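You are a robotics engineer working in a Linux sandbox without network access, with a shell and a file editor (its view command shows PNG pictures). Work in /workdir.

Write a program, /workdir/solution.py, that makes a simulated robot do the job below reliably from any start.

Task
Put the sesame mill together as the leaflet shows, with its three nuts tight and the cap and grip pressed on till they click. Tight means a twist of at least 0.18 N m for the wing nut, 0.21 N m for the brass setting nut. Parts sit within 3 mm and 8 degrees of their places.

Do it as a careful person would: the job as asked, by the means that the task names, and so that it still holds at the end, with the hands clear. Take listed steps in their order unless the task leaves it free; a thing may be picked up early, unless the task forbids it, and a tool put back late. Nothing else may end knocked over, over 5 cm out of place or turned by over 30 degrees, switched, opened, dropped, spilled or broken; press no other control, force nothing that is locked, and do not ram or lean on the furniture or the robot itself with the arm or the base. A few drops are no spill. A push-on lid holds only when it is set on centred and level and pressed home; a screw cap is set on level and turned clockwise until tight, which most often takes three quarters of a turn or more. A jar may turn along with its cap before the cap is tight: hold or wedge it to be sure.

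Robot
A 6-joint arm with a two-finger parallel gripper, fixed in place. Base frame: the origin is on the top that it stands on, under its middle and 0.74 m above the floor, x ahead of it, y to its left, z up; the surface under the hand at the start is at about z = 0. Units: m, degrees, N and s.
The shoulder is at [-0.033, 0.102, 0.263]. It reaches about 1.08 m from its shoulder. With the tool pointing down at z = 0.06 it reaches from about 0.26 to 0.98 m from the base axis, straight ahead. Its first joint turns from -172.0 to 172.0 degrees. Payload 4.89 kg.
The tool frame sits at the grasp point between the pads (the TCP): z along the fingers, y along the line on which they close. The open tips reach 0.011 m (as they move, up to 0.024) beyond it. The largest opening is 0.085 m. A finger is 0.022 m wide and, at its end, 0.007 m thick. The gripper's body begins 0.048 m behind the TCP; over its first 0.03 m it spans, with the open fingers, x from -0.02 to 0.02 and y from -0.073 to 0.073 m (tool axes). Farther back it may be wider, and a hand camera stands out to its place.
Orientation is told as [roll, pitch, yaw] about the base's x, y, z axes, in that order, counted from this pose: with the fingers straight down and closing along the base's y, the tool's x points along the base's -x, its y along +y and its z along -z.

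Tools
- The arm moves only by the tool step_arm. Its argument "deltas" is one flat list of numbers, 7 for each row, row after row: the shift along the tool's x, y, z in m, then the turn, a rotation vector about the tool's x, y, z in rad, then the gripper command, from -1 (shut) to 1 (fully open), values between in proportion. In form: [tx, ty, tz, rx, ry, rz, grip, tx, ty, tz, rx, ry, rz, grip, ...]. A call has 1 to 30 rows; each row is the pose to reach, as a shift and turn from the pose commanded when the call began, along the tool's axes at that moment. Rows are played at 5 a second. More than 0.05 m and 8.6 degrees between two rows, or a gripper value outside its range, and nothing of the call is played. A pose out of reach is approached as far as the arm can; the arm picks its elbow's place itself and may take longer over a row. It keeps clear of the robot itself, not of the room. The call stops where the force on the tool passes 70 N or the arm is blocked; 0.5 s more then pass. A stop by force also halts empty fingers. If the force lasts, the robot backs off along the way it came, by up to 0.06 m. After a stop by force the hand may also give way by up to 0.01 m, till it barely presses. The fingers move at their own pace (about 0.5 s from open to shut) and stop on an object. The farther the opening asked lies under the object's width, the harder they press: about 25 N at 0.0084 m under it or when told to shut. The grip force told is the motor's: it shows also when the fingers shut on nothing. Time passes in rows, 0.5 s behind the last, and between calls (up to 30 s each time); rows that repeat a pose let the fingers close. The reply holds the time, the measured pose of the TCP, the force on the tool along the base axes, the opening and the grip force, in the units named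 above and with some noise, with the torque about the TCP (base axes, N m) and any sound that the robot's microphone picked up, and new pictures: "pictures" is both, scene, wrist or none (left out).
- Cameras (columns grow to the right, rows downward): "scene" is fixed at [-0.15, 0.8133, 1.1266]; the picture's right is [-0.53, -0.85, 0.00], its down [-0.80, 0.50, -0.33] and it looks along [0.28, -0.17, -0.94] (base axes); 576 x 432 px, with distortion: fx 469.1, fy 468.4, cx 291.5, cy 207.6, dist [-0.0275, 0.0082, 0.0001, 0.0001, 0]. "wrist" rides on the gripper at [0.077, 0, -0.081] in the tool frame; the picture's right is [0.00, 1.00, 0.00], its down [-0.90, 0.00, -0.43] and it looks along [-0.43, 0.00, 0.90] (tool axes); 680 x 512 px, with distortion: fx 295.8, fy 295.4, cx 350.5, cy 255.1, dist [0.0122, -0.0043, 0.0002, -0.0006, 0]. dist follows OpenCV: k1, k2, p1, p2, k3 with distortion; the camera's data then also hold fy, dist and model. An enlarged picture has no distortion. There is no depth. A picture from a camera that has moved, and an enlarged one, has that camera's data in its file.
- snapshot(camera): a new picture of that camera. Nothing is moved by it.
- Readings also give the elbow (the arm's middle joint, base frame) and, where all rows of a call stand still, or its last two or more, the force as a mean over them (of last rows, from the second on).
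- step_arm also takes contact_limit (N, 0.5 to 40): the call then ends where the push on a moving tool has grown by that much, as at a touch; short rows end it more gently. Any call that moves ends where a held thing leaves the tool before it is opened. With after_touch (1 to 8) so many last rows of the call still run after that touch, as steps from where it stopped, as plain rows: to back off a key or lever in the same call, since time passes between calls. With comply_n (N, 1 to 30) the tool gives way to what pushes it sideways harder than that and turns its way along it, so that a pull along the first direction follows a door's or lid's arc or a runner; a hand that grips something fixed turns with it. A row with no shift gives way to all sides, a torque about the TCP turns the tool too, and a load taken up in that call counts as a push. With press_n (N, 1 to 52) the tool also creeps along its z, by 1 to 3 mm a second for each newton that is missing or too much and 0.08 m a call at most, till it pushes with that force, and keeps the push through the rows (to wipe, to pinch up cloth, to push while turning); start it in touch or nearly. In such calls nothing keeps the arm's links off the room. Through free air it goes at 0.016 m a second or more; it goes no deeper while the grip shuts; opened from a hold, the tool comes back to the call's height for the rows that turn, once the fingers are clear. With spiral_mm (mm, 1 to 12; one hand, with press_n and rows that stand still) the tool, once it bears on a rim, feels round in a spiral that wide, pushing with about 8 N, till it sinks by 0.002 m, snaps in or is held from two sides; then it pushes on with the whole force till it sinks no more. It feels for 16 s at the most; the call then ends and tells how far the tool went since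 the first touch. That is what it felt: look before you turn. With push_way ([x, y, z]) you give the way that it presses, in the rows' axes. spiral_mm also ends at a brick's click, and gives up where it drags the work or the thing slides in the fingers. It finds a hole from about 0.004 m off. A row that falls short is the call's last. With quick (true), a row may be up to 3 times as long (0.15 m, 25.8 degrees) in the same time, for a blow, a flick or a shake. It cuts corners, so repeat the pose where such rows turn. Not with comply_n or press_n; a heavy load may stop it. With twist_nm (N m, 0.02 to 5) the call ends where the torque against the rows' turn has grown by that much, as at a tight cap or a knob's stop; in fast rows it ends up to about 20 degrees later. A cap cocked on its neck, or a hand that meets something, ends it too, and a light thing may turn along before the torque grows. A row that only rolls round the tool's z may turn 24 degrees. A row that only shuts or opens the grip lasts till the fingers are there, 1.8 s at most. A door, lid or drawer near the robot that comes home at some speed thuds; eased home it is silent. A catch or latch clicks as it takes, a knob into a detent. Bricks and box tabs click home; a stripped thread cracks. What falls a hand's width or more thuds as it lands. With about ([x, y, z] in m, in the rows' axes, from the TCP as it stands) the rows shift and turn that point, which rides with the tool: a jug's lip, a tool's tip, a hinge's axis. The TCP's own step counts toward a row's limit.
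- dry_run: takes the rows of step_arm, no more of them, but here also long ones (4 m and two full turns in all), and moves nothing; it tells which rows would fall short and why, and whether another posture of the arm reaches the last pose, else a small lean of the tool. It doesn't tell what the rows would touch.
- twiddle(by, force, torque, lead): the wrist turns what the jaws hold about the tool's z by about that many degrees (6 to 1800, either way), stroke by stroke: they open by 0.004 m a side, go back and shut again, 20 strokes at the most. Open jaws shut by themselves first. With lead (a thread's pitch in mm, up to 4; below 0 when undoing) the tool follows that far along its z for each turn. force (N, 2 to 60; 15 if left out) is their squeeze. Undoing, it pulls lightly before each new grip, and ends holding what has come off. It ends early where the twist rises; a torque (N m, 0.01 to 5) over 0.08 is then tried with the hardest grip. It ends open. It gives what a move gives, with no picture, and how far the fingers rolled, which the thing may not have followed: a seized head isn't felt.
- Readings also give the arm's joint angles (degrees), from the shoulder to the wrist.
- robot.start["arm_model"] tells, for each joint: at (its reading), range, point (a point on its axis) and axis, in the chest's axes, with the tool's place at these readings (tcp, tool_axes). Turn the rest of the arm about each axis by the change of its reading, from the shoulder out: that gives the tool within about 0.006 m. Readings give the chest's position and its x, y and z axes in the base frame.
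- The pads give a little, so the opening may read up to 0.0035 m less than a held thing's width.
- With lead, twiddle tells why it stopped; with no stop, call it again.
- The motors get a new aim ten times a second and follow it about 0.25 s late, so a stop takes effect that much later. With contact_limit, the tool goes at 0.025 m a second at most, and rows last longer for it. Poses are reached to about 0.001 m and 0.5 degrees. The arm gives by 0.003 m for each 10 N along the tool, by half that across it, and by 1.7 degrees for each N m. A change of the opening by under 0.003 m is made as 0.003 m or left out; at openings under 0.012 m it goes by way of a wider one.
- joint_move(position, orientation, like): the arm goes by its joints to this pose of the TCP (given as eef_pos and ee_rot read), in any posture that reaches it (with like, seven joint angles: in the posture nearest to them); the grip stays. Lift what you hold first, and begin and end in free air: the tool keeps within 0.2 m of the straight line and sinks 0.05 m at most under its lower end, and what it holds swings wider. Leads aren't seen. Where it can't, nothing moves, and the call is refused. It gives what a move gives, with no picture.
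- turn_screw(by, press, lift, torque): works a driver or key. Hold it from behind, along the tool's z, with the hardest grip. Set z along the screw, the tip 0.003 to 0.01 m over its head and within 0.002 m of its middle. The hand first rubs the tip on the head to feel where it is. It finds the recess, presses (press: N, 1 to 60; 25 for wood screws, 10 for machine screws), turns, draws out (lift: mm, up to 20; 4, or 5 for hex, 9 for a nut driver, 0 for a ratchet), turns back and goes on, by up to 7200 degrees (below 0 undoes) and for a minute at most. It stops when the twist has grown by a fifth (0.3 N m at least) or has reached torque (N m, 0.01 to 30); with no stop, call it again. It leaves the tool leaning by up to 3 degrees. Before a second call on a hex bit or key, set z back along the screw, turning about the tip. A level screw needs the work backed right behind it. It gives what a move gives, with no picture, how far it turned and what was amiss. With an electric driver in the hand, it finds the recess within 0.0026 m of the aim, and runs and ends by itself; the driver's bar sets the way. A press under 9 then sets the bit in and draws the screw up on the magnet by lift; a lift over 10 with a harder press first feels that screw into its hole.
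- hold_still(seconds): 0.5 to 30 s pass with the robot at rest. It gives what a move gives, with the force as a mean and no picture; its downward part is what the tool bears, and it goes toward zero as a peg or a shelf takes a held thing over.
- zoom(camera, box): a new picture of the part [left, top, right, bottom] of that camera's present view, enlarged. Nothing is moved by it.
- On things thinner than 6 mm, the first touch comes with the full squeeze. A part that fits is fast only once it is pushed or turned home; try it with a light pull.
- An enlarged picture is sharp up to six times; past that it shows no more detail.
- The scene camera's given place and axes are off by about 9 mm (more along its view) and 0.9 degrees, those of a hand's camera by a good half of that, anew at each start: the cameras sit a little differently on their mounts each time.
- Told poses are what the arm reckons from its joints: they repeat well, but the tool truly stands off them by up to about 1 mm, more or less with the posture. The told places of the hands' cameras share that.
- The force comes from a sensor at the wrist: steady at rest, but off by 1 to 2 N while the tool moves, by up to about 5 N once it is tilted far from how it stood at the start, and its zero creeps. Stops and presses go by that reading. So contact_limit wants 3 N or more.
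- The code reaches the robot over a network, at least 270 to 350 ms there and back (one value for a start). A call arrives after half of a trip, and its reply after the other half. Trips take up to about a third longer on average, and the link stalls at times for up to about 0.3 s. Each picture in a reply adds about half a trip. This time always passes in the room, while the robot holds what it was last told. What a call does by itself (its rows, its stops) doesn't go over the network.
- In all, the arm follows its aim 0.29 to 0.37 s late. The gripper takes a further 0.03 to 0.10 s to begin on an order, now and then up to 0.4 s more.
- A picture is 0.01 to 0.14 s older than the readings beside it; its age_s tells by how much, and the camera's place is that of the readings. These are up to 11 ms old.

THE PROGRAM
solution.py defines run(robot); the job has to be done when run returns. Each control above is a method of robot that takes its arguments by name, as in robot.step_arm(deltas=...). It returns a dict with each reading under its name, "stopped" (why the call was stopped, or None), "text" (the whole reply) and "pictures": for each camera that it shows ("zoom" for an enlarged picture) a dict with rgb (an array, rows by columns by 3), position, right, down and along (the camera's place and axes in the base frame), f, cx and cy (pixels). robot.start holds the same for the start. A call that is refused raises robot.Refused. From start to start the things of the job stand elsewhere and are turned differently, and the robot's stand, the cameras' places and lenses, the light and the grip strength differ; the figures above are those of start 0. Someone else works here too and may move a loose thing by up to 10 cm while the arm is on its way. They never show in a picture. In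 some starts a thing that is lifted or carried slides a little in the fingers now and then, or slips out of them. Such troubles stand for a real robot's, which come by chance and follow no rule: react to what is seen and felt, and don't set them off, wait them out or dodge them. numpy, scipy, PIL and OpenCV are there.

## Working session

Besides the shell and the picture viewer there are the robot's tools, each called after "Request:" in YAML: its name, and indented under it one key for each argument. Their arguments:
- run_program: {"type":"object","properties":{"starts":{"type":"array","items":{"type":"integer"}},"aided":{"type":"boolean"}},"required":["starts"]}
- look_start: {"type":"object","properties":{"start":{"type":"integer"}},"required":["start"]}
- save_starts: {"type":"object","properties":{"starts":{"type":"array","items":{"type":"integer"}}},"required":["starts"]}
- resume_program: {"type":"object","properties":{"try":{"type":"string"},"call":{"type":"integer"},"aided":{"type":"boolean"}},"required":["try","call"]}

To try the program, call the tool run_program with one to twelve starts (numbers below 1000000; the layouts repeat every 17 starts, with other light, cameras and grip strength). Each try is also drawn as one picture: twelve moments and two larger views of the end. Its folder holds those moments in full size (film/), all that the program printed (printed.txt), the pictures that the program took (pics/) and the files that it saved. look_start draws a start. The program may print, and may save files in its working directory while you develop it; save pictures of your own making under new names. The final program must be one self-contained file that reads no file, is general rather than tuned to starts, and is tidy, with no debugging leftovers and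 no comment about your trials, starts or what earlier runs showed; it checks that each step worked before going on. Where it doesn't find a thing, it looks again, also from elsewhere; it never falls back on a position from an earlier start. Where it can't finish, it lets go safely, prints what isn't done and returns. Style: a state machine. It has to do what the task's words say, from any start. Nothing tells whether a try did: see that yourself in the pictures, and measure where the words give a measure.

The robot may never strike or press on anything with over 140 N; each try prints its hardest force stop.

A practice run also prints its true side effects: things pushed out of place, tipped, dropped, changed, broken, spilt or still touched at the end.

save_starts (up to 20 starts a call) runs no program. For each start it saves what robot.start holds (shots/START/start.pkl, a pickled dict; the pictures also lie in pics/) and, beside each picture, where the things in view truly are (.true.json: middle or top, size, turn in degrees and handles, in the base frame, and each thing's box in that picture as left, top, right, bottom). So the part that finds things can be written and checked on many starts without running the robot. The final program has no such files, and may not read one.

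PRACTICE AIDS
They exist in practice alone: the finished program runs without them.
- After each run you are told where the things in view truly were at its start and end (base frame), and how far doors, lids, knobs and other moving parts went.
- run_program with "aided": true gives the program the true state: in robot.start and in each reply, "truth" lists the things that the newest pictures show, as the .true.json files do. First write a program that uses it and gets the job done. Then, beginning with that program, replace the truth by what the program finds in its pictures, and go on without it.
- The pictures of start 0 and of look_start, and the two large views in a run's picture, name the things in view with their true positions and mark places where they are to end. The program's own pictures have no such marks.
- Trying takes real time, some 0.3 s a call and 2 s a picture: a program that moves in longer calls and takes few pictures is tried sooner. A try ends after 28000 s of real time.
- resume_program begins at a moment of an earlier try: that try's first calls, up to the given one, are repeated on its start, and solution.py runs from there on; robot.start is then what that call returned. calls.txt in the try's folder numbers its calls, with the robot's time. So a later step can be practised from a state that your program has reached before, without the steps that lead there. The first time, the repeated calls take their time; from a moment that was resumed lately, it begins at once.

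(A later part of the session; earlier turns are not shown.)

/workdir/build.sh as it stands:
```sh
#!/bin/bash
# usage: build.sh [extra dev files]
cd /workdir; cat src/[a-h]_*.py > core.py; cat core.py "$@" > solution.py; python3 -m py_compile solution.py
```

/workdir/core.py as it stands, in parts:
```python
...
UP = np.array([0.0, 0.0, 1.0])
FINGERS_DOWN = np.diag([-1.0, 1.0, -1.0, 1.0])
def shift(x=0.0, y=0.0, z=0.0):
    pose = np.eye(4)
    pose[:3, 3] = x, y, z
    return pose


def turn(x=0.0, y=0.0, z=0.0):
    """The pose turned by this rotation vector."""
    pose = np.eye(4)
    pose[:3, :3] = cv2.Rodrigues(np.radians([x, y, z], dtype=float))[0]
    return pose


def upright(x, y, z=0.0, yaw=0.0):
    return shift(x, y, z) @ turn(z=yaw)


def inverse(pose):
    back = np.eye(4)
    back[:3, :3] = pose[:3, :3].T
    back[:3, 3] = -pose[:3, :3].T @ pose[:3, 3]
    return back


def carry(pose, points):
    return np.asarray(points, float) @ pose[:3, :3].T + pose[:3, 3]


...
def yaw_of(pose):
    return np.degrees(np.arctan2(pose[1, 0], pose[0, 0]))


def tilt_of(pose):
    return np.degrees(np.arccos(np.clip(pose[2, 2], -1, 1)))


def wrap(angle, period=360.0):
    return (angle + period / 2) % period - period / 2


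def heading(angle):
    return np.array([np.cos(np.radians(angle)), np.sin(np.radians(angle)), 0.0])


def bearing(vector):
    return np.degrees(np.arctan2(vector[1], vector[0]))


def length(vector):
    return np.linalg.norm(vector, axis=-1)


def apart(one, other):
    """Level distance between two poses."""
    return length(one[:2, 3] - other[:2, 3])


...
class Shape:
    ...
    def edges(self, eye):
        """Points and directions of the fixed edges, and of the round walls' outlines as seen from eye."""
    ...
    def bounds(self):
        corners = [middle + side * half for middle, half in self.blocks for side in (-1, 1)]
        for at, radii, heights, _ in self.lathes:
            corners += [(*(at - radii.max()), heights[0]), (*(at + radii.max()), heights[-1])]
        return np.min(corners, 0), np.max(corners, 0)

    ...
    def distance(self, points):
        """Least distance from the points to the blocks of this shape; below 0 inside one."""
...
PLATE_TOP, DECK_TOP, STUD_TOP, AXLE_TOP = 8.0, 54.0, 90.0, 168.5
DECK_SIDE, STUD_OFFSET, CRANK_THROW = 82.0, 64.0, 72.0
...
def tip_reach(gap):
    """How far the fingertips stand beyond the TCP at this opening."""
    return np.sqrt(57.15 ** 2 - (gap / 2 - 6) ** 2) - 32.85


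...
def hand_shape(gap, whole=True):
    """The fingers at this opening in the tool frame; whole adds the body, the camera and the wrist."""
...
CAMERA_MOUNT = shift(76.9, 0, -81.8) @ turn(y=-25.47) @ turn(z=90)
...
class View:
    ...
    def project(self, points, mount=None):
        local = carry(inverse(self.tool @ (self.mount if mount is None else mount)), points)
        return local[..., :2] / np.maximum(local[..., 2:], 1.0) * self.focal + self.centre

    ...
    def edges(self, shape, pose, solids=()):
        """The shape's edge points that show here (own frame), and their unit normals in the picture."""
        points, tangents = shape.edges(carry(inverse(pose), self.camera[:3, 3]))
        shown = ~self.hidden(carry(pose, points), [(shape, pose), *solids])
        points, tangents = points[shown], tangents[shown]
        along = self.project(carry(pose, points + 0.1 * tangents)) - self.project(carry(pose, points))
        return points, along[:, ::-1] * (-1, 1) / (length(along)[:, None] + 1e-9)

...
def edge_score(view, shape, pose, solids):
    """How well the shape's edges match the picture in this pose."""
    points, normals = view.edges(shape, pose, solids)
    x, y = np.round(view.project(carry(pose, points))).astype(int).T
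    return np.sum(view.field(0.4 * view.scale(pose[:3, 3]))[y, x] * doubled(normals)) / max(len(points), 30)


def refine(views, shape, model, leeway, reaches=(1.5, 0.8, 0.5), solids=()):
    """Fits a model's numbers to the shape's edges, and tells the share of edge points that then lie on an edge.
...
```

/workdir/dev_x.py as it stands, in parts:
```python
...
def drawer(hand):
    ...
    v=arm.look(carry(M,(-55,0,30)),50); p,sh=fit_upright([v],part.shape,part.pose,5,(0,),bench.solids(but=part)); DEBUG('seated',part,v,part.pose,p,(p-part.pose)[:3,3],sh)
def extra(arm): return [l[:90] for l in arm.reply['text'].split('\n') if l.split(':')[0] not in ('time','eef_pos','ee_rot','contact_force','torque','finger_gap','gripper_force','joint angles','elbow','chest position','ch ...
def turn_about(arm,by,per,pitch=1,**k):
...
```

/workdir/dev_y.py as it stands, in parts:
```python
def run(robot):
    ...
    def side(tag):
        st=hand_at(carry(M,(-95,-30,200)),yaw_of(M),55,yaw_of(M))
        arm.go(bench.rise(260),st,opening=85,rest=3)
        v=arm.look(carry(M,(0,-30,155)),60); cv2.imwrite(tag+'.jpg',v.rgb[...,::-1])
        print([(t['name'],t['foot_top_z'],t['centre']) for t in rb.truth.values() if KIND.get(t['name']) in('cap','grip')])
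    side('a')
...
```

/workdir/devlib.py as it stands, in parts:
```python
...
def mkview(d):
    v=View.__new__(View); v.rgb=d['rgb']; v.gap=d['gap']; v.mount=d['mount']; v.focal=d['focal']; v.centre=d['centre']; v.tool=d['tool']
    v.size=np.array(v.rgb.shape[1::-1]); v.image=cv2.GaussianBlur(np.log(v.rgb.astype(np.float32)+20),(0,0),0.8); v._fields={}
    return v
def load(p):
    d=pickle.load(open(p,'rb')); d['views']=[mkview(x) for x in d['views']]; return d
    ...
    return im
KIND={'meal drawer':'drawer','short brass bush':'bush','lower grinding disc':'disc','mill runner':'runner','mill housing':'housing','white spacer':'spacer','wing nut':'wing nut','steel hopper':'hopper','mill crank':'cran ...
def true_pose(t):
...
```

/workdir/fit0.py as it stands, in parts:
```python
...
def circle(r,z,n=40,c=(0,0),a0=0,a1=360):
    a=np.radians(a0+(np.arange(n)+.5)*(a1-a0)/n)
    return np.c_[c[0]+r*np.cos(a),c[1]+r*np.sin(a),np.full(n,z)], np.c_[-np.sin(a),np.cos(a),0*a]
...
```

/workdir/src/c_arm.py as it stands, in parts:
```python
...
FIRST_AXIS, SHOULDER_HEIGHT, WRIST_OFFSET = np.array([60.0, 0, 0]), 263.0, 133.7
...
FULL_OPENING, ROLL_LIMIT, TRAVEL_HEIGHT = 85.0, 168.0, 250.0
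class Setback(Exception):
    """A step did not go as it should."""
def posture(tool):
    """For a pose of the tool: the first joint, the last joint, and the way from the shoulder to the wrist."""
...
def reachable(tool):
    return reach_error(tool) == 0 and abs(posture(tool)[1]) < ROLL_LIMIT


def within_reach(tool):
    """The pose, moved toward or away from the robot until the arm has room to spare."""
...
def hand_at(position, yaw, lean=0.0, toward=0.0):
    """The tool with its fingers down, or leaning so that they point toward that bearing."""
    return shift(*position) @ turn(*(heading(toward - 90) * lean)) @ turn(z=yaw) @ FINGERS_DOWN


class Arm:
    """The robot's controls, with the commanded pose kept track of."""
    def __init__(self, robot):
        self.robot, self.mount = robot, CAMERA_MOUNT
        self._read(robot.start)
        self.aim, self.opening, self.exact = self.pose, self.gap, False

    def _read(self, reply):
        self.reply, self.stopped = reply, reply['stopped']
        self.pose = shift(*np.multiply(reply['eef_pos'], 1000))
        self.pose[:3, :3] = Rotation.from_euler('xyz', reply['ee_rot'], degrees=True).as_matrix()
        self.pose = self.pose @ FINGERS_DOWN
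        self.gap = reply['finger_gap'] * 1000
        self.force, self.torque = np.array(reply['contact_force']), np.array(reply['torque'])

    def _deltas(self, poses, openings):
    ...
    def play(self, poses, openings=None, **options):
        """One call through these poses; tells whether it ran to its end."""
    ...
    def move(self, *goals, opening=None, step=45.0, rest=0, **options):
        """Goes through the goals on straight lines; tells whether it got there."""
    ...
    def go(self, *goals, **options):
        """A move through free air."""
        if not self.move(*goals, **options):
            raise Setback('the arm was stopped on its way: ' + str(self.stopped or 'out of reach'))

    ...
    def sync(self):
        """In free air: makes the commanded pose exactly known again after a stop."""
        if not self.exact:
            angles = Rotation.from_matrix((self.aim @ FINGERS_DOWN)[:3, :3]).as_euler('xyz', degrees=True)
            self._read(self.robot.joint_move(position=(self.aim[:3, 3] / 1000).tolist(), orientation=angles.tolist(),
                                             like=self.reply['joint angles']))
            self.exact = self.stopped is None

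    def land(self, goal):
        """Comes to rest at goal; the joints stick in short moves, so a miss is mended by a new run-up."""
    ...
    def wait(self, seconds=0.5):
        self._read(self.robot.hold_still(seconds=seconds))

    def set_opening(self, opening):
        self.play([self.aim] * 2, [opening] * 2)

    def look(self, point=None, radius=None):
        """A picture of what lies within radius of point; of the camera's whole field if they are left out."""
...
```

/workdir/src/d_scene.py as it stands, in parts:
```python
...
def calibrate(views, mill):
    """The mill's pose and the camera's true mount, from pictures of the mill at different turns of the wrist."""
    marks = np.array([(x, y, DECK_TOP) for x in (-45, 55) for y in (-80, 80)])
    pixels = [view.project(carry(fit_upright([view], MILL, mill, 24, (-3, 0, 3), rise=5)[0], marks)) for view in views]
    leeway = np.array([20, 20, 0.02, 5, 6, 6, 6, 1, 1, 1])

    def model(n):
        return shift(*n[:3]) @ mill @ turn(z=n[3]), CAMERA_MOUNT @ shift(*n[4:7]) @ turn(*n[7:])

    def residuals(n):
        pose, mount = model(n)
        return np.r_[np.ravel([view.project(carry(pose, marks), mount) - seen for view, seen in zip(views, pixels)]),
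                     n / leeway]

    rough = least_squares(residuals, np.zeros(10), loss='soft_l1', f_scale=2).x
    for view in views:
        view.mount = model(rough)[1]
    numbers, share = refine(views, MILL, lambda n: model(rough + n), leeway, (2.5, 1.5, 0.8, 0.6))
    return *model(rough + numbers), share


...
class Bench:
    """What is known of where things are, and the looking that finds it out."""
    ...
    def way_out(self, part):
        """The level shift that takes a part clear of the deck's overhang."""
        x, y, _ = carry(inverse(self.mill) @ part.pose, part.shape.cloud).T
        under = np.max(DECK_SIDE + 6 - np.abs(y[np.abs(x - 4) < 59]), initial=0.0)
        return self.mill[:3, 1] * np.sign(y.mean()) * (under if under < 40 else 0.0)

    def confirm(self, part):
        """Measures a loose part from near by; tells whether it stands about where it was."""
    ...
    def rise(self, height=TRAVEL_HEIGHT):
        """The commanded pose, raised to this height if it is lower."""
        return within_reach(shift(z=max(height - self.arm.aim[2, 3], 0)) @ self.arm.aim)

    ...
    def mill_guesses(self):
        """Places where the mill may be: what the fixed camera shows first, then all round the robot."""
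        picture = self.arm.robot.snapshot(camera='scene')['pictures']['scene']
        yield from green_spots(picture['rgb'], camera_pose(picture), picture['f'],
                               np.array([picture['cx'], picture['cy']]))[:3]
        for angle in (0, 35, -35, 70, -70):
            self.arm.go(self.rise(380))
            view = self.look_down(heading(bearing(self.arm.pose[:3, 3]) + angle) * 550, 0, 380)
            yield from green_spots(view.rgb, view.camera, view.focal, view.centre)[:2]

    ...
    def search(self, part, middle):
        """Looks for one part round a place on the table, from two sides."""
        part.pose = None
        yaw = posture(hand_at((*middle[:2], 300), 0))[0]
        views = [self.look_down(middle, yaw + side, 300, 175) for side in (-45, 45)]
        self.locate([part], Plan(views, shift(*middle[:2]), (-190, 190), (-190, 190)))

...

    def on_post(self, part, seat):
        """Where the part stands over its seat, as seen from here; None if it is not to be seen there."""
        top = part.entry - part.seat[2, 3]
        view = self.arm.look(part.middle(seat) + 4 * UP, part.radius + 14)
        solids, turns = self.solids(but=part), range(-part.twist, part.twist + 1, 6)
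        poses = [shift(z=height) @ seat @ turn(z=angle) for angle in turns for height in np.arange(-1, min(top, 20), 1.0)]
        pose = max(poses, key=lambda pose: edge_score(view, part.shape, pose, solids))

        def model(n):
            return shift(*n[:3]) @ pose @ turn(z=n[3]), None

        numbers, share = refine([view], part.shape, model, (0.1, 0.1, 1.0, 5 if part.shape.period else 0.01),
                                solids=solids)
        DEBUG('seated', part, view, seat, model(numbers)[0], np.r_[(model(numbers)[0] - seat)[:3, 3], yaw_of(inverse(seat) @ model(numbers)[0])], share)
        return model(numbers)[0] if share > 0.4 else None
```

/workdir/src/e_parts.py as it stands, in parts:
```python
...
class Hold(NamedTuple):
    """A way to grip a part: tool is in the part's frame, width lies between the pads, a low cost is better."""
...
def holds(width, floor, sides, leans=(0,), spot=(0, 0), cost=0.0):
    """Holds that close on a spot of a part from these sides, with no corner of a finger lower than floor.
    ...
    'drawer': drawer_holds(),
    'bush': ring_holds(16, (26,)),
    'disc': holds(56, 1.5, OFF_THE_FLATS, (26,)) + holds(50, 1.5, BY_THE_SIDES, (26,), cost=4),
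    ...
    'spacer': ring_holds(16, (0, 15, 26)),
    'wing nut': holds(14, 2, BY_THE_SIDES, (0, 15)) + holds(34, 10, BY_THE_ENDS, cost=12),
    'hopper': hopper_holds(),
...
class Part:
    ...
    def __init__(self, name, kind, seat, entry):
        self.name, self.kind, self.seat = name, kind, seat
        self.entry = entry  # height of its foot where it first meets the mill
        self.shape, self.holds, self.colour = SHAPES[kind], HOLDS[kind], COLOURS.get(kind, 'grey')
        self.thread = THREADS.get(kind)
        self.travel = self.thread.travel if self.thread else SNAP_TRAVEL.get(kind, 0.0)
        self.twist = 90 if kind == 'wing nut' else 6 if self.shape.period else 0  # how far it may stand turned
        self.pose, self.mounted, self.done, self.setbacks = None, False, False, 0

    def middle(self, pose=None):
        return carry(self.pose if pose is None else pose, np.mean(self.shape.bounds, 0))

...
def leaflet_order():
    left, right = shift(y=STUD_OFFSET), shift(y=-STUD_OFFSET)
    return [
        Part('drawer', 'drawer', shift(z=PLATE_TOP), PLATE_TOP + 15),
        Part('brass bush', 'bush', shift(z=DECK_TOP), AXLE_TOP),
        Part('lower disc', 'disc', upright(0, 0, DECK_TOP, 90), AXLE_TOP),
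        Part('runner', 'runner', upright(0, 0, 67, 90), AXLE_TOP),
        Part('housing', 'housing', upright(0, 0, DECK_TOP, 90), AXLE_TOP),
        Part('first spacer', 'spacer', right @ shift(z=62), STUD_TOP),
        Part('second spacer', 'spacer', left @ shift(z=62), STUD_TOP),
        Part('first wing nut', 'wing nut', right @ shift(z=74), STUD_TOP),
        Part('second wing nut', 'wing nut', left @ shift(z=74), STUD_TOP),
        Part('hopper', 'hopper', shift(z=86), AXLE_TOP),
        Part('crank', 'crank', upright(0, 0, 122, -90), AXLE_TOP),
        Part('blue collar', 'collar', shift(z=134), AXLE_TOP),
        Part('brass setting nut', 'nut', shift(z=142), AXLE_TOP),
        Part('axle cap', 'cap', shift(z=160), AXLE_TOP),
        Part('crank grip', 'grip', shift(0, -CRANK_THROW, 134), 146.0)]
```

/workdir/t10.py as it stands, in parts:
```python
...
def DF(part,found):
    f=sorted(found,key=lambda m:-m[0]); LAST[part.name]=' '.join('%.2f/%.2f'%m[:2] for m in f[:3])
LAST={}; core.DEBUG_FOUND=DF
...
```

View /workdir/tmp/a.png

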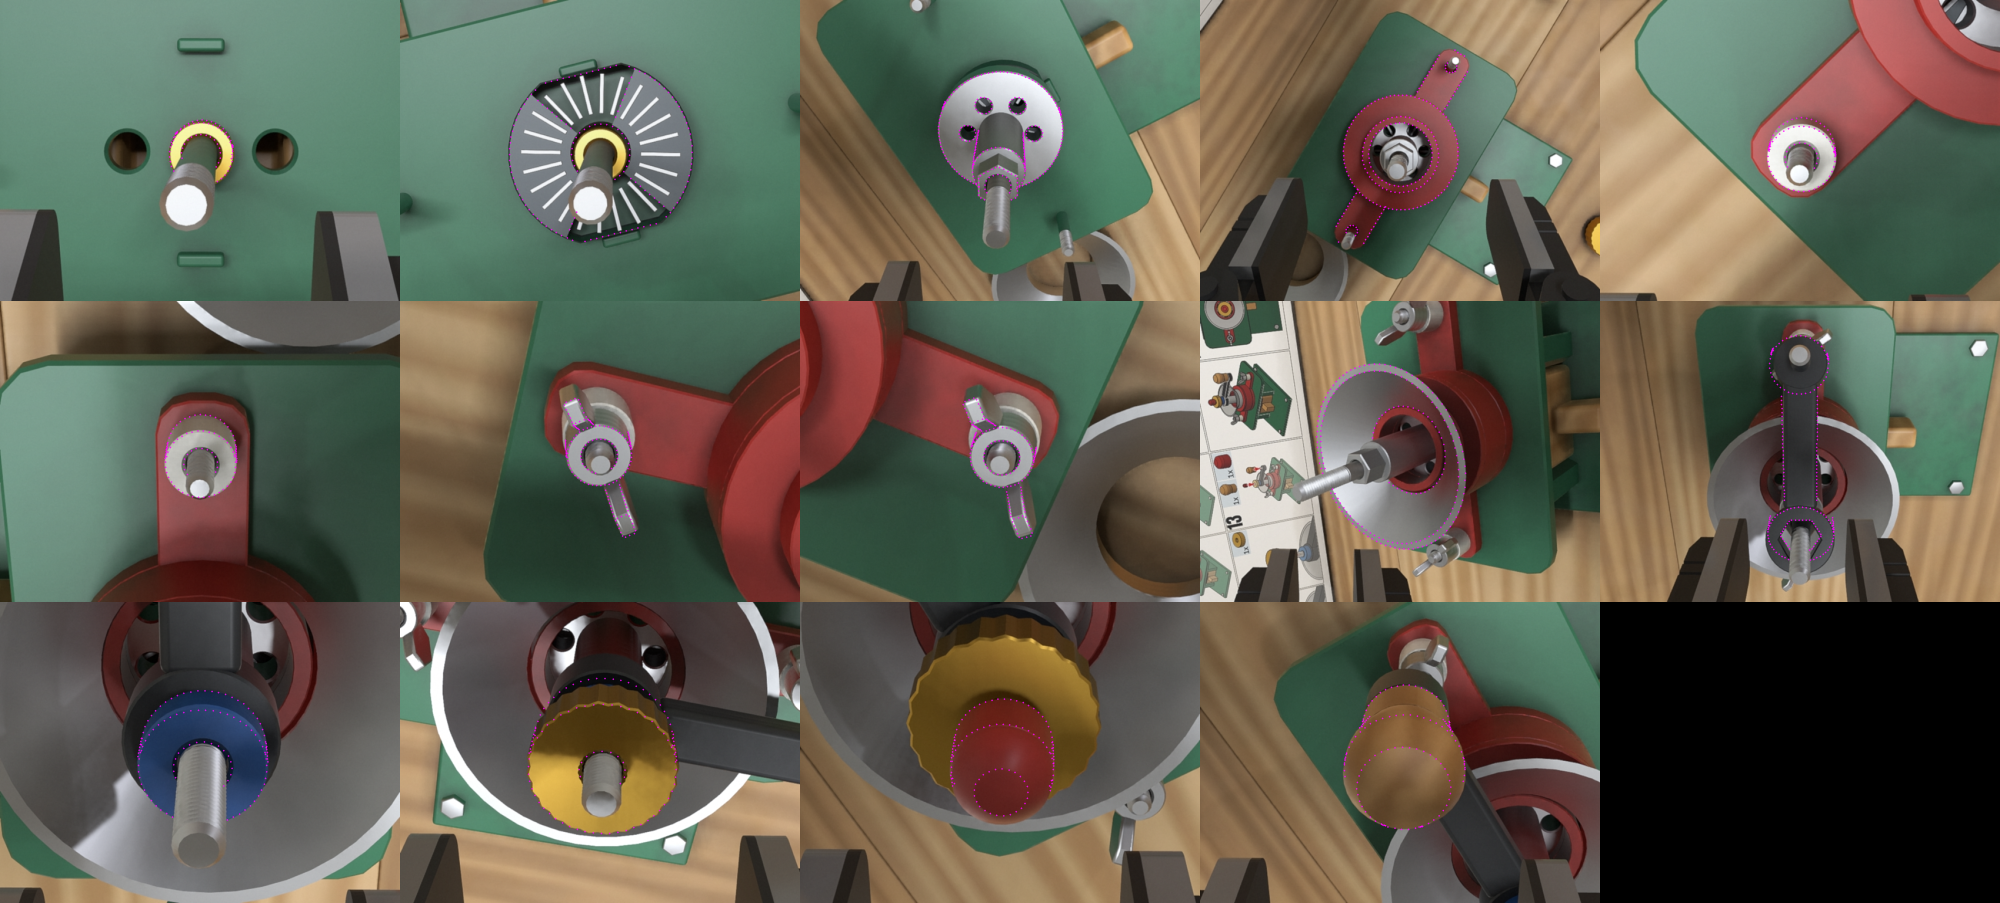

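```bash
cd /workdir; python3 - <<'E'
s=open('src/d_scene.py').read()
a=s.index("    def on_post(self, part, seat):")
s=s[:a]+'''    def face_mill(self, side):
        """Goes to where the camera sees the mill aslant from the front, this far to its left."""
        yaw = yaw_of(self.mill)
        stand = hand_at(carry(self.mill, (-110, side, 215)), yaw, 25, yaw)
        if apart(self.arm.aim, stand) > 1:
            self.arm.go(self.rise(215), stand, opening=FULL_OPENING, rest=3)

    def off_seat(self, part, seat):
        """Measures how far a part in the mill is from its seat, along the way it goes in; None if it isn't there."""
        self.face_mill(part.seat[1, 3])
        way = -self.mill[:3, 0] if part.kind == 'drawer' else UP
        view = self.arm.look(part.middle(seat) + 6 * way, part.radius + 14)
        solids, turns = self.solids(but=part), range(-part.twist, part.twist + 1, 6)
        poses = [shift(*(way * off)) @ seat @ turn(z=angle) for angle in turns for off in np.arange(-1, 20, 0.7)]
        pose = max(poses, key=lambda pose: edge_score(view, part.shape, pose, solids))

        def model(n):
            return shift(*(n[:3] + way * n[3])) @ pose @ turn(z=n[4]), None

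        numbers, share = refine([view], part.shape, model, (0.1, 0.1, 0.1, 1.0, 5 if part.shape.period else 0.01),
                                solids=solids)
        pose = model(numbers)[0]
        DEBUG('seated', part, view, seat, pose, np.r_[(pose - seat)[:3, 3], yaw_of(inverse(seat) @ pose)], share)
        if share < 0.4:
            return None
        part.pose = pose
        return (pose - seat)[:3, 3] @ way
'''
open('src/d_scene.py','w').write(s)
s=open('src/c_arm.py').read()
s=s.replace('''        self.robot, self.mount = robot, CAMERA_MOUNT
''','''        self.robot, self.mount, self.clicks = robot, CAMERA_MOUNT, 0
''')
s=s.replace('''        self.force, self.torque = np.array(reply['contact_force']), np.array(reply['torque'])
''','''        self.force, self.twist = np.array(reply['contact_force']), -self.pose[:3, 2] @ reply['torque']
        self.clicks += sum(line.startswith('heard') and ('snap' in line or 'click' in line)
                           for line in reply['text'].splitlines())
''')
open('src/c_arm.py','w').write(s)
E
cat > src/f_hand.py <<'E'


# ---------------------------------------------------------------- picking and placing

SHUT, HOVER = 0.0, 55.0


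def raised(pose, height):
    return shift(z=height) @ pose


def clearance(tool, gap, cloud):
    return hand_shape(round(gap)).distance(carry(inverse(tool), cloud))


def twins(pose, period):
    """The poses in which a part with this period looks the same as in this one."""
    return [pose @ turn(z=angle) for angle in range(0, 360, period or 15)]


def way(start, goal):
    """Waypoints from one pose in free air to another, over everything on the table."""
    def climb(pose):
        reach = length((pose[:3, 3] - FIRST_AXIS)[:2])
        inward = heading(bearing(pose[:3, 3] - FIRST_AXIS)) * (np.clip(reach, 500, 720) - reach)
        return [within_reach(raised(pose, max(115 - pose[2, 3], 0))),
                shift(*inward) @ raised(pose, max(TRAVEL_HEIGHT - pose[2, 3], 0))]

    return [*climb(start), *climb(goal)[::-1], goal]


def room(tool, gap, cloud):
    """How clear the hand stays on its way down to this pose; below 0 where it can't get there."""
    if not (reachable(tool) and reachable(raised(tool, HOVER)) and abs(posture(tool)[1]) < ROLL_LIMIT - 6):
        return -1.0
    near = cloud[length(cloud[:, :2] - tool[:2, 3]) < 290]
    return min(clearance(raised(tool, height), gap, near) for height in (0, 20, 45))


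def best_seat(seats, held, gap, cloud):
    """Of these poses for a held part, the one that leaves the hand most room, and that room."""
    tools = [seat @ inverse(held) for seat in seats]
    rooms = [room(tool, gap, cloud) for tool in tools]
    best = np.argmax([min(free, 8) - abs(posture(tool)[1]) / 200 for free, tool in zip(rooms, tools)])
    return seats[best], rooms[best]


def approach(part, tool):
    """Poses from over a part down to the hold; the hopper's wall is met along its slope."""
    near = tool @ shift(z=-22) if part.kind == 'hopper' else raised(tool, 15)
    return [raised(near, HOVER - 15), near, tool]


class Hand:
    """Takes parts up and brings them to their places."""

    def __init__(self, arm, bench):
        self.arm, self.bench = arm, bench
        self.hold = self.held = None  # how the part is gripped, and its pose in the tool frame

    def travel(self, goal, **options):
        self.arm.sync()
        self.arm.go(*way(self.arm.aim, goal), rest=2, **options)

    def plan_hold(self, part, seats=None):
        """The best hold for taking the part up, and for setting it on one of seats(hold); None if there is none."""
        cloud, ranked = self.bench.cloud(but=part), []
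        for hold in part.holds:
            tool = part.pose @ hold.tool
            free = room(tool, hold.opening, cloud)
            if free > 0.5:
                ranked.append((hold.cost - min(free, 12) + abs(posture(tool)[1]) / 100, hold))
        for _, hold in sorted(ranked, key=lambda entry: entry[0]):
            tool = part.pose @ hold.tool
            if ((seats is None or best_seat(seats(hold), inverse(hold.tool), hold.opening, cloud)[1] > 0.5)
                    and self.arm.can_go(*way(self.arm.aim, approach(part, tool)[0]), tool)):
                return hold
        return None

    def pick(self, part, hold):
        """Takes the part up after a last look at it; tells whether it was still there."""
        arm = self.arm
        self.travel(approach(part, part.pose @ hold.tool)[0], opening=hold.opening)
        if not self.bench.confirm(part):
            return False
        if not arm.move(*approach(part, part.pose @ hold.tool), step=8, contact_limit=7, rest=2):
            raise Setback(f'the fingers met something beside the {part.name}')
        self.hold, self.held = hold, inverse(arm.pose) @ part.pose
        self.held[1, 3] = inverse(hold.tool)[1, 3]
        arm.set_opening(SHUT)
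        if not self.holding():
            raise Setback(f'the {part.name} is not between the pads')
        loose = raised(arm.aim, 4)
        clear = shift(*self.bench.way_out(part)) @ loose
        arm.go(loose, clear, raised(clear, 12), step=8)
        return True

    def holding(self):
        return self.hold is not None and self.hold.width - 2.5 < self.arm.gap < self.hold.width + 2

    def inspect(self, part):
        """Looks how the part sits between the pads; tells whether it still sits as it was taken."""
        view = self.arm.look(part.middle(self.arm.pose @ self.held), part.radius + 8)
        pose, across = view.tool @ self.held, view.tool[:3, 1]
        along = np.cross(across, UP)
        along /= length(along)
        pivot = carry(view.tool, (0, 0, tip_reach(self.hold.width) - 4))

        def model(n):
            tilted = shift(*pivot) @ turn(*(across * n[3] + UP * n[4])) @ shift(*-pivot)
            return shift(*(along * n[0] + across * n[1] + UP * n[2])) @ tilted @ pose, None

        numbers, share = refine([view], part.shape, model, (1.0, 0.3, 0.1, 0.3, 1.0 if part.shape.period else 0.01))
        DEBUG('inspect', part, view, pose, model(numbers)[0], numbers, share)
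        self.held = inverse(view.tool) @ model(numbers)[0]
        return share > 0.45 and abs(numbers[0]) < 1.2

    def bring(self, part, goal):
        """Carries the part to this pose in free air."""
        self.travel(goal @ inverse(self.held))
        if not (self.holding() and self.inspect(part)):
            raise Setback(f'the {part.name} has moved in the fingers')
        self.arm.land(goal @ inverse(self.held))

    def height_over(self, seat):
        return (self.arm.pose @ self.held)[2, 3] - seat[2, 3]

    def lower(self, seat, limit=10):
        """Lowers the held part toward seat till it bears; tells how far over seat it then is."""
        self.arm.move(raised(self.arm.aim, -self.height_over(seat) - 2.5), step=5, contact_limit=limit, rest=1)
        return self.height_over(seat)

    def insert(self, part, seat):
        """Lowers the held part onto seat; where it bears on a rim, it feels round for the way in."""
        arm = self.arm
        for twist in (0, 4, -8, 4):
            if self.lower(seat) < 2:
                return
            if twist and part.shape.period:
                axis = shift(*seat[:3, 3])
                arm.move(axis @ turn(z=twist) @ inverse(axis) @ raised(arm.aim, 1), rest=1)
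            arm.play([arm.aim] * 2, press_n=8, spiral_mm=3, push_way=(-arm.aim[2, :3]).tolist())
            DEBUG_NOTE('spiral', part.name, round(self.height_over(seat), 1), arm.reply['text'])
        if self.lower(seat) > 2:
            raise Setback(f'the {part.name} does not go down')

    def release(self, part, height):
        """Lets go and rises till the TCP is this high."""
        part.pose = self.arm.pose @ self.held
        self.arm.set_opening(self.hold.opening)
        self.hold = self.held = None
        away = approach(part, self.arm.aim)[1]
        self.arm.go(away, step=8)
        self.arm.go(within_reach(raised(away, max(height - away[2, 3], 0))), step=25)

    def set_down(self, part):
        """Stands the held part on a free place of the table, turned as it will be in the mill."""
        bench, arm = self.bench, self.arm
        cloud = bench.cloud(but=part)
        places = [bench.mill @ shift(x, y, -part.seat[2, 3]) @ shift(*-part.seat[:2, 3]) @ part.seat
                  for x in range(-220, 41, 20) for y in range(-280, 241, 20)]
        places.sort(key=lambda place: apart(place, arm.pose) / 20
                    - min(length(cloud[:, :2] - part.middle(place)[:2]).min() - part.radius, 60))
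        held = inverse(self.hold.tool)
        for place in places:
            seat, free = best_seat(twins(place, part.shape.period), held, self.hold.opening, cloud)
            if free > 5:
                break
        self.travel(raised(seat, 25) @ inverse(held))
        arm.move(raised(arm.aim, -45), step=5, contact_limit=5)
        self.release(part, 120)
        part.pose = seat
E
cat > src/g_fit.py <<'E'


# ---------------------------------------------------------------- fastening

def slide_in(hand, seat):
    """Sets the held drawer on the plate and slides it in as far as seat."""
    arm, start = hand.arm, hand.arm.pose @ hand.held
    arm.move(raised(arm.aim, 0.5 - hand.height_over(seat)), step=5, contact_limit=7, rest=1)
    if not arm.move(shift(*(seat - start)[:2, 3]) @ arm.aim, step=5, contact_limit=9, rest=1):
        raise Setback('the drawer does not enter its slot')
    hand.lower(seat, 5)


def push_home(hand, drawer):
    """Pushes the drawer to its stop, with a finger on either side of its handle."""
    arm, mill = hand.arm, hand.bench.mill

    def behind(x):
        return mill @ shift(x - 58.3, 0, PLATE_TOP + 17) @ FINGERS_DOWN @ turn(y=-20) @ shift(z=-tip_reach(22))

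    start = behind((inverse(mill) @ drawer.pose)[0, 3] - 10)
    hand.travel(raised(start, 50), opening=22)
    if not arm.move(start, step=6, contact_limit=7):
        raise Setback('the fingers met something behind the drawer')
    arm.move(behind(6), step=5, contact_limit=12)
    arm.go(behind(-30), raised(behind(-30), 60), step=15)


def screw(hand, nut, seat):
    """Runs a nut down its thread stroke by stroke, and tightens it."""
    arm, thread, winged = hand.arm, nut.thread, nut.kind == 'wing nut'
    width, foot, yaw = nut.holds[0].width, max(nut.pose[2, 3], seat[2, 3]), yaw_of(nut.pose)
    lean, stroke = (7, 180) if winged else (0, 300)  # leaning keeps the knuckles off the axle

    def stand(yaw):
        toward_axle = bearing((hand.bench.mill - seat)[:3, 3])
        return hand_at((*seat[:2, 3], foot + 7), yaw, lean, toward_axle) @ shift(z=4 - tip_reach(width))

    def wound_back():
        """The place to grip from which the wrist has far to roll; a wing nut is taken between its wings."""
        if winged:
            return min(stand(yaw), stand(yaw + 180), key=lambda tool: abs(posture(tool)[1] + 75))
        return stand(posture(stand(0))[0] + 152)

    def roll(by, per_row, **options):
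        parts = np.linspace(0, 1, int(np.ceil(by / per_row)) + 1)[1:]
        return arm.play([arm.aim @ shift(z=thread.pitch * by * part / 360) @ turn(z=by * part)
                         for part in (*parts, 1)], **options)

    def grip():
        """Takes the nut, and tells the twist that the hand reads when it is free."""
        arm.sync()
        arm.move(wound_back(), step=7, contact_limit=8, rest=1)
        idle = arm.twist
        arm.set_opening(SHUT)
        if abs(arm.gap - width) > 2.5:
            raise Setback(f'the {nut.name} is not between the pads')
        return idle

    def let_go():
        arm.set_opening(width + 10)
        lift = 20 * winged
        arm.go(raised(arm.aim, lift), raised(wound_back(), lift), rest=1)

    hand.travel(raised(wound_back(), 25), opening=width + 10)
    for _ in range(int((nut.travel + 3) / thread.pitch * 360 / stroke) + 3):
        grip()
        begun = posture(arm.pose)[1]
        snug = not roll(min(stroke, ROLL_LIMIT - 3 - begun), 12, twist_nm=0.09)
        foot = max(foot - thread.pitch * (posture(arm.pose)[1] - begun) / 360, seat[2, 3])
        yaw = yaw_of(arm.pose @ FINGERS_DOWN)
        let_go()
        if snug:
            break
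    idle, twists = grip(), []
    while len(twists) < 36 and max(twists, default=0) < thread.tight:
        roll(3, 3)
        twists.append(arm.twist - idle)
    DEBUG_NOTE('tighten', nut.name, _, round(foot, 1), np.round(twists, 2), arm.gap)
    arm.set_opening(width + 12)
    arm.go(raised(arm.aim, 30), step=10)
    return max(twists)


def press(hand, part, seat):
    """Presses on a part with the shut fingertips, harder and harder till it clicks or the push is at its limit."""
    arm, clicks = hand.arm, hand.arm.clicks
    top = part.pose[2, 3] + part.height
    over = hand_at((*seat[:2, 3], top + 6), yaw_of(hand.bench.mill)) @ shift(z=-tip_reach(SHUT))
    hand.travel(over, opening=SHUT)
    idle = arm.force[2]
    arm.move(raised(over, seat[2, 3] + part.height - top - 12), step=3, contact_limit=4)
    for _ in range(20):
        if arm.force[2] - idle > 52 or arm.clicks > clicks:
            break
        arm.play([raised(arm.aim, -2)] * 2)
    DEBUG_NOTE('press', part.name, round(arm.force[2] - idle), arm.clicks - clicks, round(arm.pose[2, 3] - tip_reach(0), 1))
    arm.go(raised(over, 20), step=8)
E
cat > src/h_job.py <<'E'


# ---------------------------------------------------------------- the job

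class Job:
    """The state machine: each state is a method that returns the next state, or None at the end."""

    MOST_SETBACKS = 8

    def __init__(self, robot):
        self.refusal = robot.Refused
        self.arm = Arm(robot)
        self.bench = Bench(self.arm, leaflet_order())
        self.hand = Hand(self.arm, self.bench)
        self.part = self.bench.parts[0]
        self.last_seen, self.clicks = None, 0

    def run(self, state=None):
        state = state or self.find_mill
        while state is not None:
            DEBUG_STATE(self, state)
            try:
                state = state()
            except (Setback, self.refusal) as setback:
                print(f'{self.part.name}: {setback}')
                self.part.setbacks += 1
                state = self.recover if self.part.setbacks <= self.MOST_SETBACKS else self.give_up

    def seat(self, part):
        """Where the part belongs; the crank follows the runner's hexagon, and the grip the crank's pin."""
        seat, poses = self.bench.mill @ part.seat, {other.kind: other.pose for other in self.bench.parts}
        if part.kind == 'crank':
            return seat @ turn(z=wrap(yaw_of(inverse(seat) @ poses['runner']), 60))
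        if part.kind == 'grip':
            return upright(*(self.bench.mill[:3, 3] + heading(yaw_of(poses['crank'])) * CRANK_THROW)[:2], seat[2, 3])
        return seat

    def drop_offs(self, hold):
        """The poses in which the hand may let go of the part, if it has it in this hold."""
        part = self.part
        if part.kind == 'drawer':
            return [self.seat(part) @ shift(x=-74 - hold.tool[0, 3])]
        return twins(raised(self.seat(part), part.travel), 0 if part.thread else part.shape.period)

    def find_mill(self):
        self.bench.find_mill()
        return self.survey

    def survey(self):
        self.bench.survey()
        return self.choose

    def choose(self):
        waiting = [part for part in self.bench.parts if not part.done]
        if not waiting:
            return self.finish
        self.part, self.last_seen, self.clicks = waiting[0], None, self.arm.clicks
        return self.find if self.part.pose is None else self.take

    def find(self):
        """Looks for the part round its last known place, then in the mill, then on the whole table."""
        part, bench = self.part, self.bench
        part.pose, part.mounted = None, False
        if self.last_seen is not None:
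            bench.search(part, self.last_seen)
        if part.pose is None and bench.off_seat(part, self.seat(part)) is not None:
            part.mounted = True
            return self.check
        if part.pose is None:
            bench.survey(yaw=(40, -40, 90, 0)[part.setbacks % 4])
        if part.pose is None:
            raise Setback('it is not to be seen')
        return self.take

    def take(self):
        part, hand = self.part, self.hand
        self.last_seen = part.middle()
        hold = hand.plan_hold(part, self.drop_offs)
        spare = None if hold else hand.plan_hold(part)
        if not (hold or spare):
            raise Setback('the fingers have no room round it')
        if not hand.pick(part, hold or spare):
            raise Setback('it is no longer where it was')
        if spare:
            raise Setback('it has to be moved to get a better hold on it')
        return self.put

    def put(self):
        part, hand = self.part, self.hand
        seat, _ = best_seat(self.drop_offs(hand.hold), hand.held, hand.hold.opening, self.bench.cloud(but=part))
        if part.kind == 'drawer':
            hand.bring(part, self.seat(part) @ shift(-106, 0, 20))
            slide_in(hand, seat)
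        else:
            hand.bring(part, raised(seat, part.entry + 5 - seat[2, 3]))
            hand.insert(part, seat)
        part.mounted = True
        hand.release(part, 215)
        return self.push if part.kind == 'drawer' else self.check

    def check(self):
        """Looks at the part in the mill, and goes on to what it still needs."""
        part = self.part
        off = self.bench.off_seat(part, self.seat(part))
        if off is None:
            part.mounted = False
            raise Setback('it is not in its place')
        if part.kind == 'drawer' and off > 2:
            return self.push
        if off < part.travel + 3 and not part.fastened:
            return self.tighten if part.thread else self.press_on
        if off > 2.2:
            part.mounted = False
            raise Setback(f'it stands {off:.0f} mm over its seat')
        part.done = True
        return self.choose

    def push(self):
        push_home(self.hand, self.part)
        return self.check

    def tighten(self):
        part = self.part
        part.fastened = screw(self.hand, part, self.seat(part)) > 0.26
        if not part.fastened:
            raise Setback('it is not tight yet')
        return self.check

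    def press_on(self):
        part = self.part
        press(self.hand, part, self.seat(part))
        part.fastened = self.arm.clicks > self.clicks
        if not part.fastened:
            raise Setback('it has not clicked')
        return self.check

    def free_hand(self):
        """Lets go of a held part where it is safe, and lifts the hand clear."""
        part, hand, arm = self.part, self.hand, self.arm
        arm.wait()
        if hand.holding():
            now = arm.pose @ hand.held
            if now[2, 3] < part.entry - 6 and apart(now, self.seat(part)) < 5:
                part.mounted = True
                hand.release(part, 215)
            else:
                hand.set_down(part)
                self.last_seen = part.middle()
        else:
            if hand.hold is not None:
                self.last_seen, hand.hold = arm.pose[:3, 3], None
            arm.set_opening(min(max(arm.opening, arm.gap + 10), FULL_OPENING))
            arm.move(raised(arm.aim, 15), step=8)
        arm.move(self.bench.rise(), step=25)

    def recover(self):
        self.free_hand()
        if self.bench.table_tint is None:
            return self.find_mill
        return self.check if self.part.mounted else self.find

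    def give_up(self):
        try:
            self.free_hand()
        except (Setback, self.refusal) as setback:
            print(f'The hand could not be cleared: {setback}')
        print('Not done:', ', '.join(part.name for part in self.bench.parts if not part.done))

    def finish(self):
        self.arm.move(self.bench.rise(300), opening=FULL_OPENING)
        print('The mill is together.')


def run(robot):
    Job(robot).run()
E
python3 - <<'E'
s=open('/workdir/src/e_parts.py').read()
s=s.replace('''        self.pose, self.mounted, self.done, self.setbacks = None, False, False, 0
''','''        self.height = 36.0 if kind == 'grip' else self.shape.bounds[1][2]
        self.pose, self.setbacks = None, 0
        self.mounted, self.fastened, self.done = False, not self.travel, False
''')
open('/workdir/src/e_parts.py','w').write(s)
E
cat > dev_base.py <<'E'

import pickle, time, os, json
np.set_printoptions(suppress=True,precision=2,linewidth=250)
KIND={'meal drawer':'drawer','short brass bush':'bush','lower grinding disc':'disc','mill runner':'runner','mill housing':'housing','white spacer':'spacer','wing nut':'wing nut','steel hopper':'hopper','mill crank':'crank','blue collar':'collar','brass setting nut':'nut','axle cap':'cap','crank grip':'grip'}
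def true_pose(t):
    k=KIND[t['name']]; c=np.array(t['centre'])*1000; p=upright(c[0],c[1],0,t['yaw'])
    if k=='drawer': p=p@turn(z=90)@shift(x=12)
    if k=='crank': p=p@shift(x=-34.3)
    return k,p
def vdump(v): return dict(rgb=cv2.imencode('.png',v.rgb)[1],gap=v.gap,mount=v.mount,focal=v.focal,centre=v.centre,tool=v.tool)
LOG=[]; RB=[None]; LF=open('log.txt','w')
def log(*a): print(RB[0].n if RB[0] else '',*a,file=LF,flush=True)
def overlay(view,shape,poses):
    im=view.rgb[...,::-1].copy()
    for po,col in zip(poses,((0,255,255),(255,0,255))):
        p,n=view.edges(shape,po)
        for q in view.project(carry(po,p)): cv2.circle(im,(int(round(q[0])),int(round(q[1]))),1,col,-1)
    return im
def tr(kind):
    return ['%s t%s y%s z%s'%(np.round(np.multiply(t['centre'],1000)).astype(int),t['tilt'],t['yaw'],t['foot_top_z']) for t in RB[0].last if KIND.get(t['name'])==kind]
def DEBUG(tag,part,view,before,after,numbers,share):
    log(' ',tag,part.name,np.round(numbers,2),round(share,2),*(['| est',np.round(part.middle(after),1),'true',*tr(part.kind)] if RB[0].last else []))
    name='d%03d_%s_%s'%(RB[0].n,tag,part.kind.replace(' ',''))
    cv2.imwrite(name+'.jpg',overlay(view,part.shape,(before,after)))
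    pickle.dump(dict(view=vdump(view),kind=part.kind,before=before,after=after,tag=tag,truth=RB[0].last,share=share,numbers=numbers),open(name+'.pkl','wb'))
def DEBUG_FOUND(part,found): log('  found',part.name,' '.join('%.2f/%.2f'%m[:2]+str(np.round(m[2][:2,3])) for m in sorted(found,key=lambda m:-m[0])[:2]))
def extra(text): return [l[:200] for l in text.split('\n') if l.split(':')[0] not in ('time','eef_pos','ee_rot','contact_force','torque','finger_gap','gripper_force','joint angles','elbow','chest position','chest axes','mean force') and not l.startswith('joints allow')]
def DEBUG_NOTE(*a): log(' ',*[extra(x) if isinstance(x,str) and 'eef_pos' in x else x for x in a])
def DEBUG_STATE(job,state):
    log('STATE',state.__name__,job.part.name,'t=%.0f'%job.arm.reply['time'])
    rb=job.arm.robot; job.arm.robot=None; ref=job.refusal; job.refusal=None; rep=job.arm.reply; job.arm.reply={k:v for k,v in rep.items() if k!='pictures'}
    strip=lambda o,no=():{k:v for k,v in vars(o).items() if k not in no}
    d=dict(n=rb.n,state=state.__name__,arm=strip(job.arm),bench=strip(job.bench,('arm','parts')),hand=dict(held=job.hand.held,hold=job.hand.hold and tuple(job.hand.hold)),
           parts=[{k:getattr(p,k) for k in('pose','setbacks','mounted','fastened','done')} for p in job.bench.parts],part=job.bench.parts.index(job.part),job=strip(job,('arm','bench','hand','part','refusal')))
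    os.makedirs('st',exist_ok=True); pickle.dump(d,open('st/%d.pkl'%rb.n,'wb')); job.arm.robot=rb; job.refusal=ref; job.arm.reply=rep
class Rb:
    def __init__(s,robot,n=0): s.r=robot; s.n=n; s.last=[]; s.f=open('replies.txt','w'); RB[0]=s; s.Refused=robot.Refused
    def __getattr__(s,name):
        a=getattr(s.r,name)
        if not callable(a): return a
        def f(**k):
            s.n+=1; r=a(**k)
            s.f.write('%d %s %s\n   %s\n'%(s.n,name,{x:(y if x!='deltas' else len(y)//7) for x,y in k.items()},r['text'].replace('\n',' | ')[:1100])); s.f.flush()
            if r.get('pictures'): s.last=r.get('truth') or []
            for l in extra(r['text']):
                if name!='dry_run' and name!='zoom' and name!='snapshot' and not l.startswith(('stopped in row',)) or ('stopped' in l and 'as much as was asked' not in l and 'torque grew' not in l): log('    >',name,l)
            return r
        return f
_locate=Bench.locate
def locate(self,wanted,plan):
    pickle.dump(dict(views=[vdump(v) for v in plan.views],mill=self.mill,tint=self.table_tint,leaflet=self.leaflet,origin=plan.origin,wanted=[p.name for p in wanted],poses=[p.pose for p in self.parts]),open('plan%03d.pkl'%RB[0].n,'wb'))
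    _locate(self,wanted,plan)
Bench.locate=locate
_print=print
def restore(robot,run,n):
    d=pickle.load(open('/workdir/runs/%s/st/%d.pkl'%(run,n),'rb')); rb=Rb(robot,n)
    job=Job.__new__(Job); job.refusal=robot.Refused; job.arm=Arm.__new__(Arm); vars(job.arm).update(d['arm']); job.arm.robot=rb
    job.bench=Bench(job.arm,leaflet_order()); vars(job.bench).update(d['bench']); job.hand=Hand(job.arm,job.bench)
    job.hand.held=d['hand']['held']; job.hand.hold=d['hand']['hold'] and Hold(*d['hand']['hold'])
    for p,v in zip(job.bench.parts,d['parts']): vars(p).update(v)
    job.part=job.bench.parts[d['part']]; vars(job).update(d['job'])
    return job,getattr(job,d['state'])
def run(robot):
    Job(Rb(robot)).run()
E
python3 - <<'E'
s=open('/workdir/devlib.py').read()
s=s.replace("v.rgb=d['rgb'];","v.rgb=d['rgb'] if d['rgb'].ndim==3 else cv2.imdecode(d['rgb'],1);")
open('/workdir/devlib.py','w').write(s)
E
cat > t4.py <<'E'
from devlib import *
import time
allp=pickle.load(open('tmp/layouts.pkl','rb'))
class FA:
    aim=hand_at((250,400,300),0)
    def can_go(s,*a): return True
for s,(M,ps) in allp.items():
    j=Job.__new__(Job); parts=leaflet_order(); j.bench=b=Bench(FA(),parts); b.mill=M; b.leaflet=M@shift(200); h=Hand(b.arm,b)
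    for k,p in ps:
        if any(q.kind==k and q.pose is not None and apart(q.pose,p)<5 for q in parts): continue
        q=next((x for x in parts if x.kind==k and x.pose is None),None)
        if q is not None: q.pose=p
    out=[]; t=time.time()
    for part in parts:
        j.part=part
        if part.pose is None: out.append('?'); part.pose=j.seat(part); continue
        hold=h.plan_hold(part,j.drop_offs)
        if hold is None: out.append(part.kind.upper()+'!!')
        else:
            c=b.cloud(but=part); r=room(part.pose@hold.tool,hold.opening,c); r2=best_seat(j.drop_offs(hold),inverse(hold.tool),hold.opening,c)[1]
            if hold.cost>0 or min(r,r2)<4: out.append('%s c%.0f w%d %d°/%.0f/%.0f,'%(part.kind[:3],hold.cost,hold.width,round(180-tilt_of(hold.tool)),min(r,99),r2))
        part.pose=j.seat(part)
    print(s,' '.join(out),round(time.time()-t))
E
./build.sh dev_base.py; python3 t4.py
```

```text
0 bus c0 w16 26°/16/3, spa c0 w16 0°/33/3, spa c3 w16 15°/29/5, col c0 w22 0°/50/3, 16
1 bus c0 w16 26°/16/3, dis c0 w56 26°/10/3, spa c0 w16 0°/13/3, spa c0 w16 0°/44/3, col c0 w22 0°/65/3, 16
2 dra c6 w4 0°/36/8, bus c0 w16 26°/9/3, dis c0 w56 26°/46/3, run c0 w20 0°/58/4, spa c3 w16 15°/81/5, spa c0 w16 0°/18/3, col c0 w22 0°/21/3, 16
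3 dra c6 w4 0°/39/8, bus c0 w16 26°/28/3, spa c3 w16 15°/24/5, spa c0 w16 0°/65/3, col c0 w22 0°/47/3, 18
4 bus c0 w16 26°/29/3, spa c3 w16 15°/99/5, spa c0 w16 0°/14/3, col c0 w22 0°/25/3, 18
5 bus c0 w16 26°/15/3, dis c0 w56 26°/38/3, spa c3 w16 15°/48/5, spa c0 w16 0°/92/3, col c0 w22 0°/54/3, 17
6 dra c6 w4 0°/13/8, bus c0 w16 26°/47/3, spa c0 w16 0°/68/3, spa c0 w16 0°/30/3, col c0 w22 0°/25/3, 17
7 bus c0 w16 26°/9/3, spa c0 w16 0°/14/3, spa c0 w16 0°/15/3, cra c3 w28 15°/15/12, col c0 w22 0°/99/3, 18
8 dra c3 w52 0°/17/7, bus c0 w16 26°/12/3, spa c0 w16 0°/18/3, spa c0 w16 0°/14/3, col c3 w22 15°/12/5, nut c12 w32 0°/2/18, 15
9 dra c3 w52 0°/18/7, bus c0 w16 26°/27/3, dis c0 w56 26°/13/3, spa c0 w16 0°/23/3, spa c3 w16 15°/66/5, col c0 w22 0°/23/3, 18
10 dra c6 w4 0°/22/8, BUSH!! dis c0 w56 26°/79/3, spa c3 w16 15°/42/5, spa c0 w16 0°/14/3, col c0 w22 0°/35/3, 15
11 dra c6 w4 0°/27/8, bus c0 w16 26°/18/3, run c0 w20 0°/94/4, spa c0 w16 0°/23/3, spa c0 w16 0°/75/3, col c0 w22 0°/39/3, nut c12 w32 0°/2/18, 17
12 bus c0 w16 26°/12/3, dis c0 w56 26°/45/3, spa c3 w16 15°/41/5, spa c3 w16 15°/77/5, col c0 w22 0°/46/3, 16
13 dra c6 w4 0°/19/8, bus c0 w16 26°/12/3, dis c0 w56 26°/39/3, spa c3 w16 15°/22/5, spa c0 w16 0°/19/3, col c0 w22 0°/56/3, 16
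14 bus c0 w16 26°/4/3, spa c0 w16 0°/20/3, spa c0 w16 0°/46/3, col c0 w22 0°/29/3, 17
15 dra c6 w4 0°/4/8, bus c0 w16 26°/17/3, spa c0 w16 0°/35/3, spa c0 w16 0°/27/3, col c0 w22 0°/17/3, 18
16 bus c0 w16 26°/9/3, dis c0 w56 26°/60/3, run c0 w20 0°/84/4, spa c3 w16 15°/33/5, spa c0 w16 0°/26/3, win c3 w14 15°/20/10, col c0 w22 0°/82/3, gri c0 w27 0°/2/16, 16
```

```bash
cd /workdir; sed -i "s/'bush': ring_holds(16, (26,)),/'bush': ring_holds(16, (26, 0)),/" src/e_parts.py; ./build.sh dev_base.py
```

```text
(no output)
```

Request:
run_program:
  starts: [2]
  aided: true

```text
start 2: the program ran to its end; ended at 1526 s after 628 calls; force stops 0; side effects: none; picture: runs/023_start2/film.png
truly, at the start (base frame, m): meal drawer middle [0.218, 0.453, 0.017], turned -87.0 degrees; short brass bush middle [0.142, 0.675, 0.007], turned -103.0 degrees; lower grinding disc middle [0.085, 0.933, 0.006], turned -67.0 degrees; mill runner middle [0.152, 0.808, 0.033], turned -60.0 degrees; mill housing middle [0.289, 0.926, 0.022], turned -71.0 degrees; white spacer middle [0.194, 0.196, 0.006], turned -107.0 degrees; white spacer middle [0.325, 0.238, 0.006], turned -88.0 degrees; steel hopper middle [0.277, 0.756, 0.016], turned -90.0 degrees; mill crank middle [0.297, 0.331, 0.012], turned -74.0 degrees; blue collar middle [0.072, 0.358, 0.004], turned -103.0 degrees; wing nut middle [0.191, 0.369, 0.01], turned -111.0 degrees; wing nut middle [0.096, 0.408, 0.01], turned -69.0 degrees; crank grip middle [0.145, 0.375, 0.018], turned -77.0 degrees; brass setting nut middle [0.088, 0.484, 0.007], turned -102.0 degrees; axle cap middle [0.229, 0.33, 0.008], turned -99.0 degrees
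truly, at the end (base frame, m): meal drawer middle [0.239, 0.6, 0.025], turned -90.0 degrees; mill runner middle [0.25, 0.6, 0.1], turned -90.0 degrees; mill housing middle [0.251, 0.6, 0.076], turned 90.0 degrees; white spacer middle [0.25, 0.664, 0.068], turned 13.0 degrees; white spacer middle [0.251, 0.536, 0.068], turned -13.0 degrees; steel hopper middle [0.251, 0.6, 0.102], turned -90.0 degrees; mill crank middle [0.251, 0.565, 0.134], turned -90.0 degrees; blue collar middle [0.25, 0.6, 0.138], turned -101.0 degrees; wing nut middle [0.25, 0.664, 0.083], turned -136.0 degrees; wing nut middle [0.25, 0.536, 0.083], turned -136.0 degrees; crank grip middle [0.251, 0.528, 0.152], turned -76.0 degrees; brass setting nut middle [0.25, 0.6, 0.149], turned -85.0 degrees; axle cap middle [0.25, 0.6, 0.168], turned -84.0 degrees; mill leaflet middle [0.455, 0.613, 0.133], turned -94.0 degrees
crank grip: it stands 4 mm over its seat
crank grip: it stands 4 mm over its seat
crank grip: it stands 4 mm over its seat
crank grip: it stands 4 mm over its seat
crank grip: it stands 4 mm over its seat
crank grip: it stands 4 mm over its seat
crank grip: it stands 4 mm over its seat
crank grip: it stands 4 mm over its seat
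crank grip: it stands 3 mm over its seat
Not done: crank grip
```

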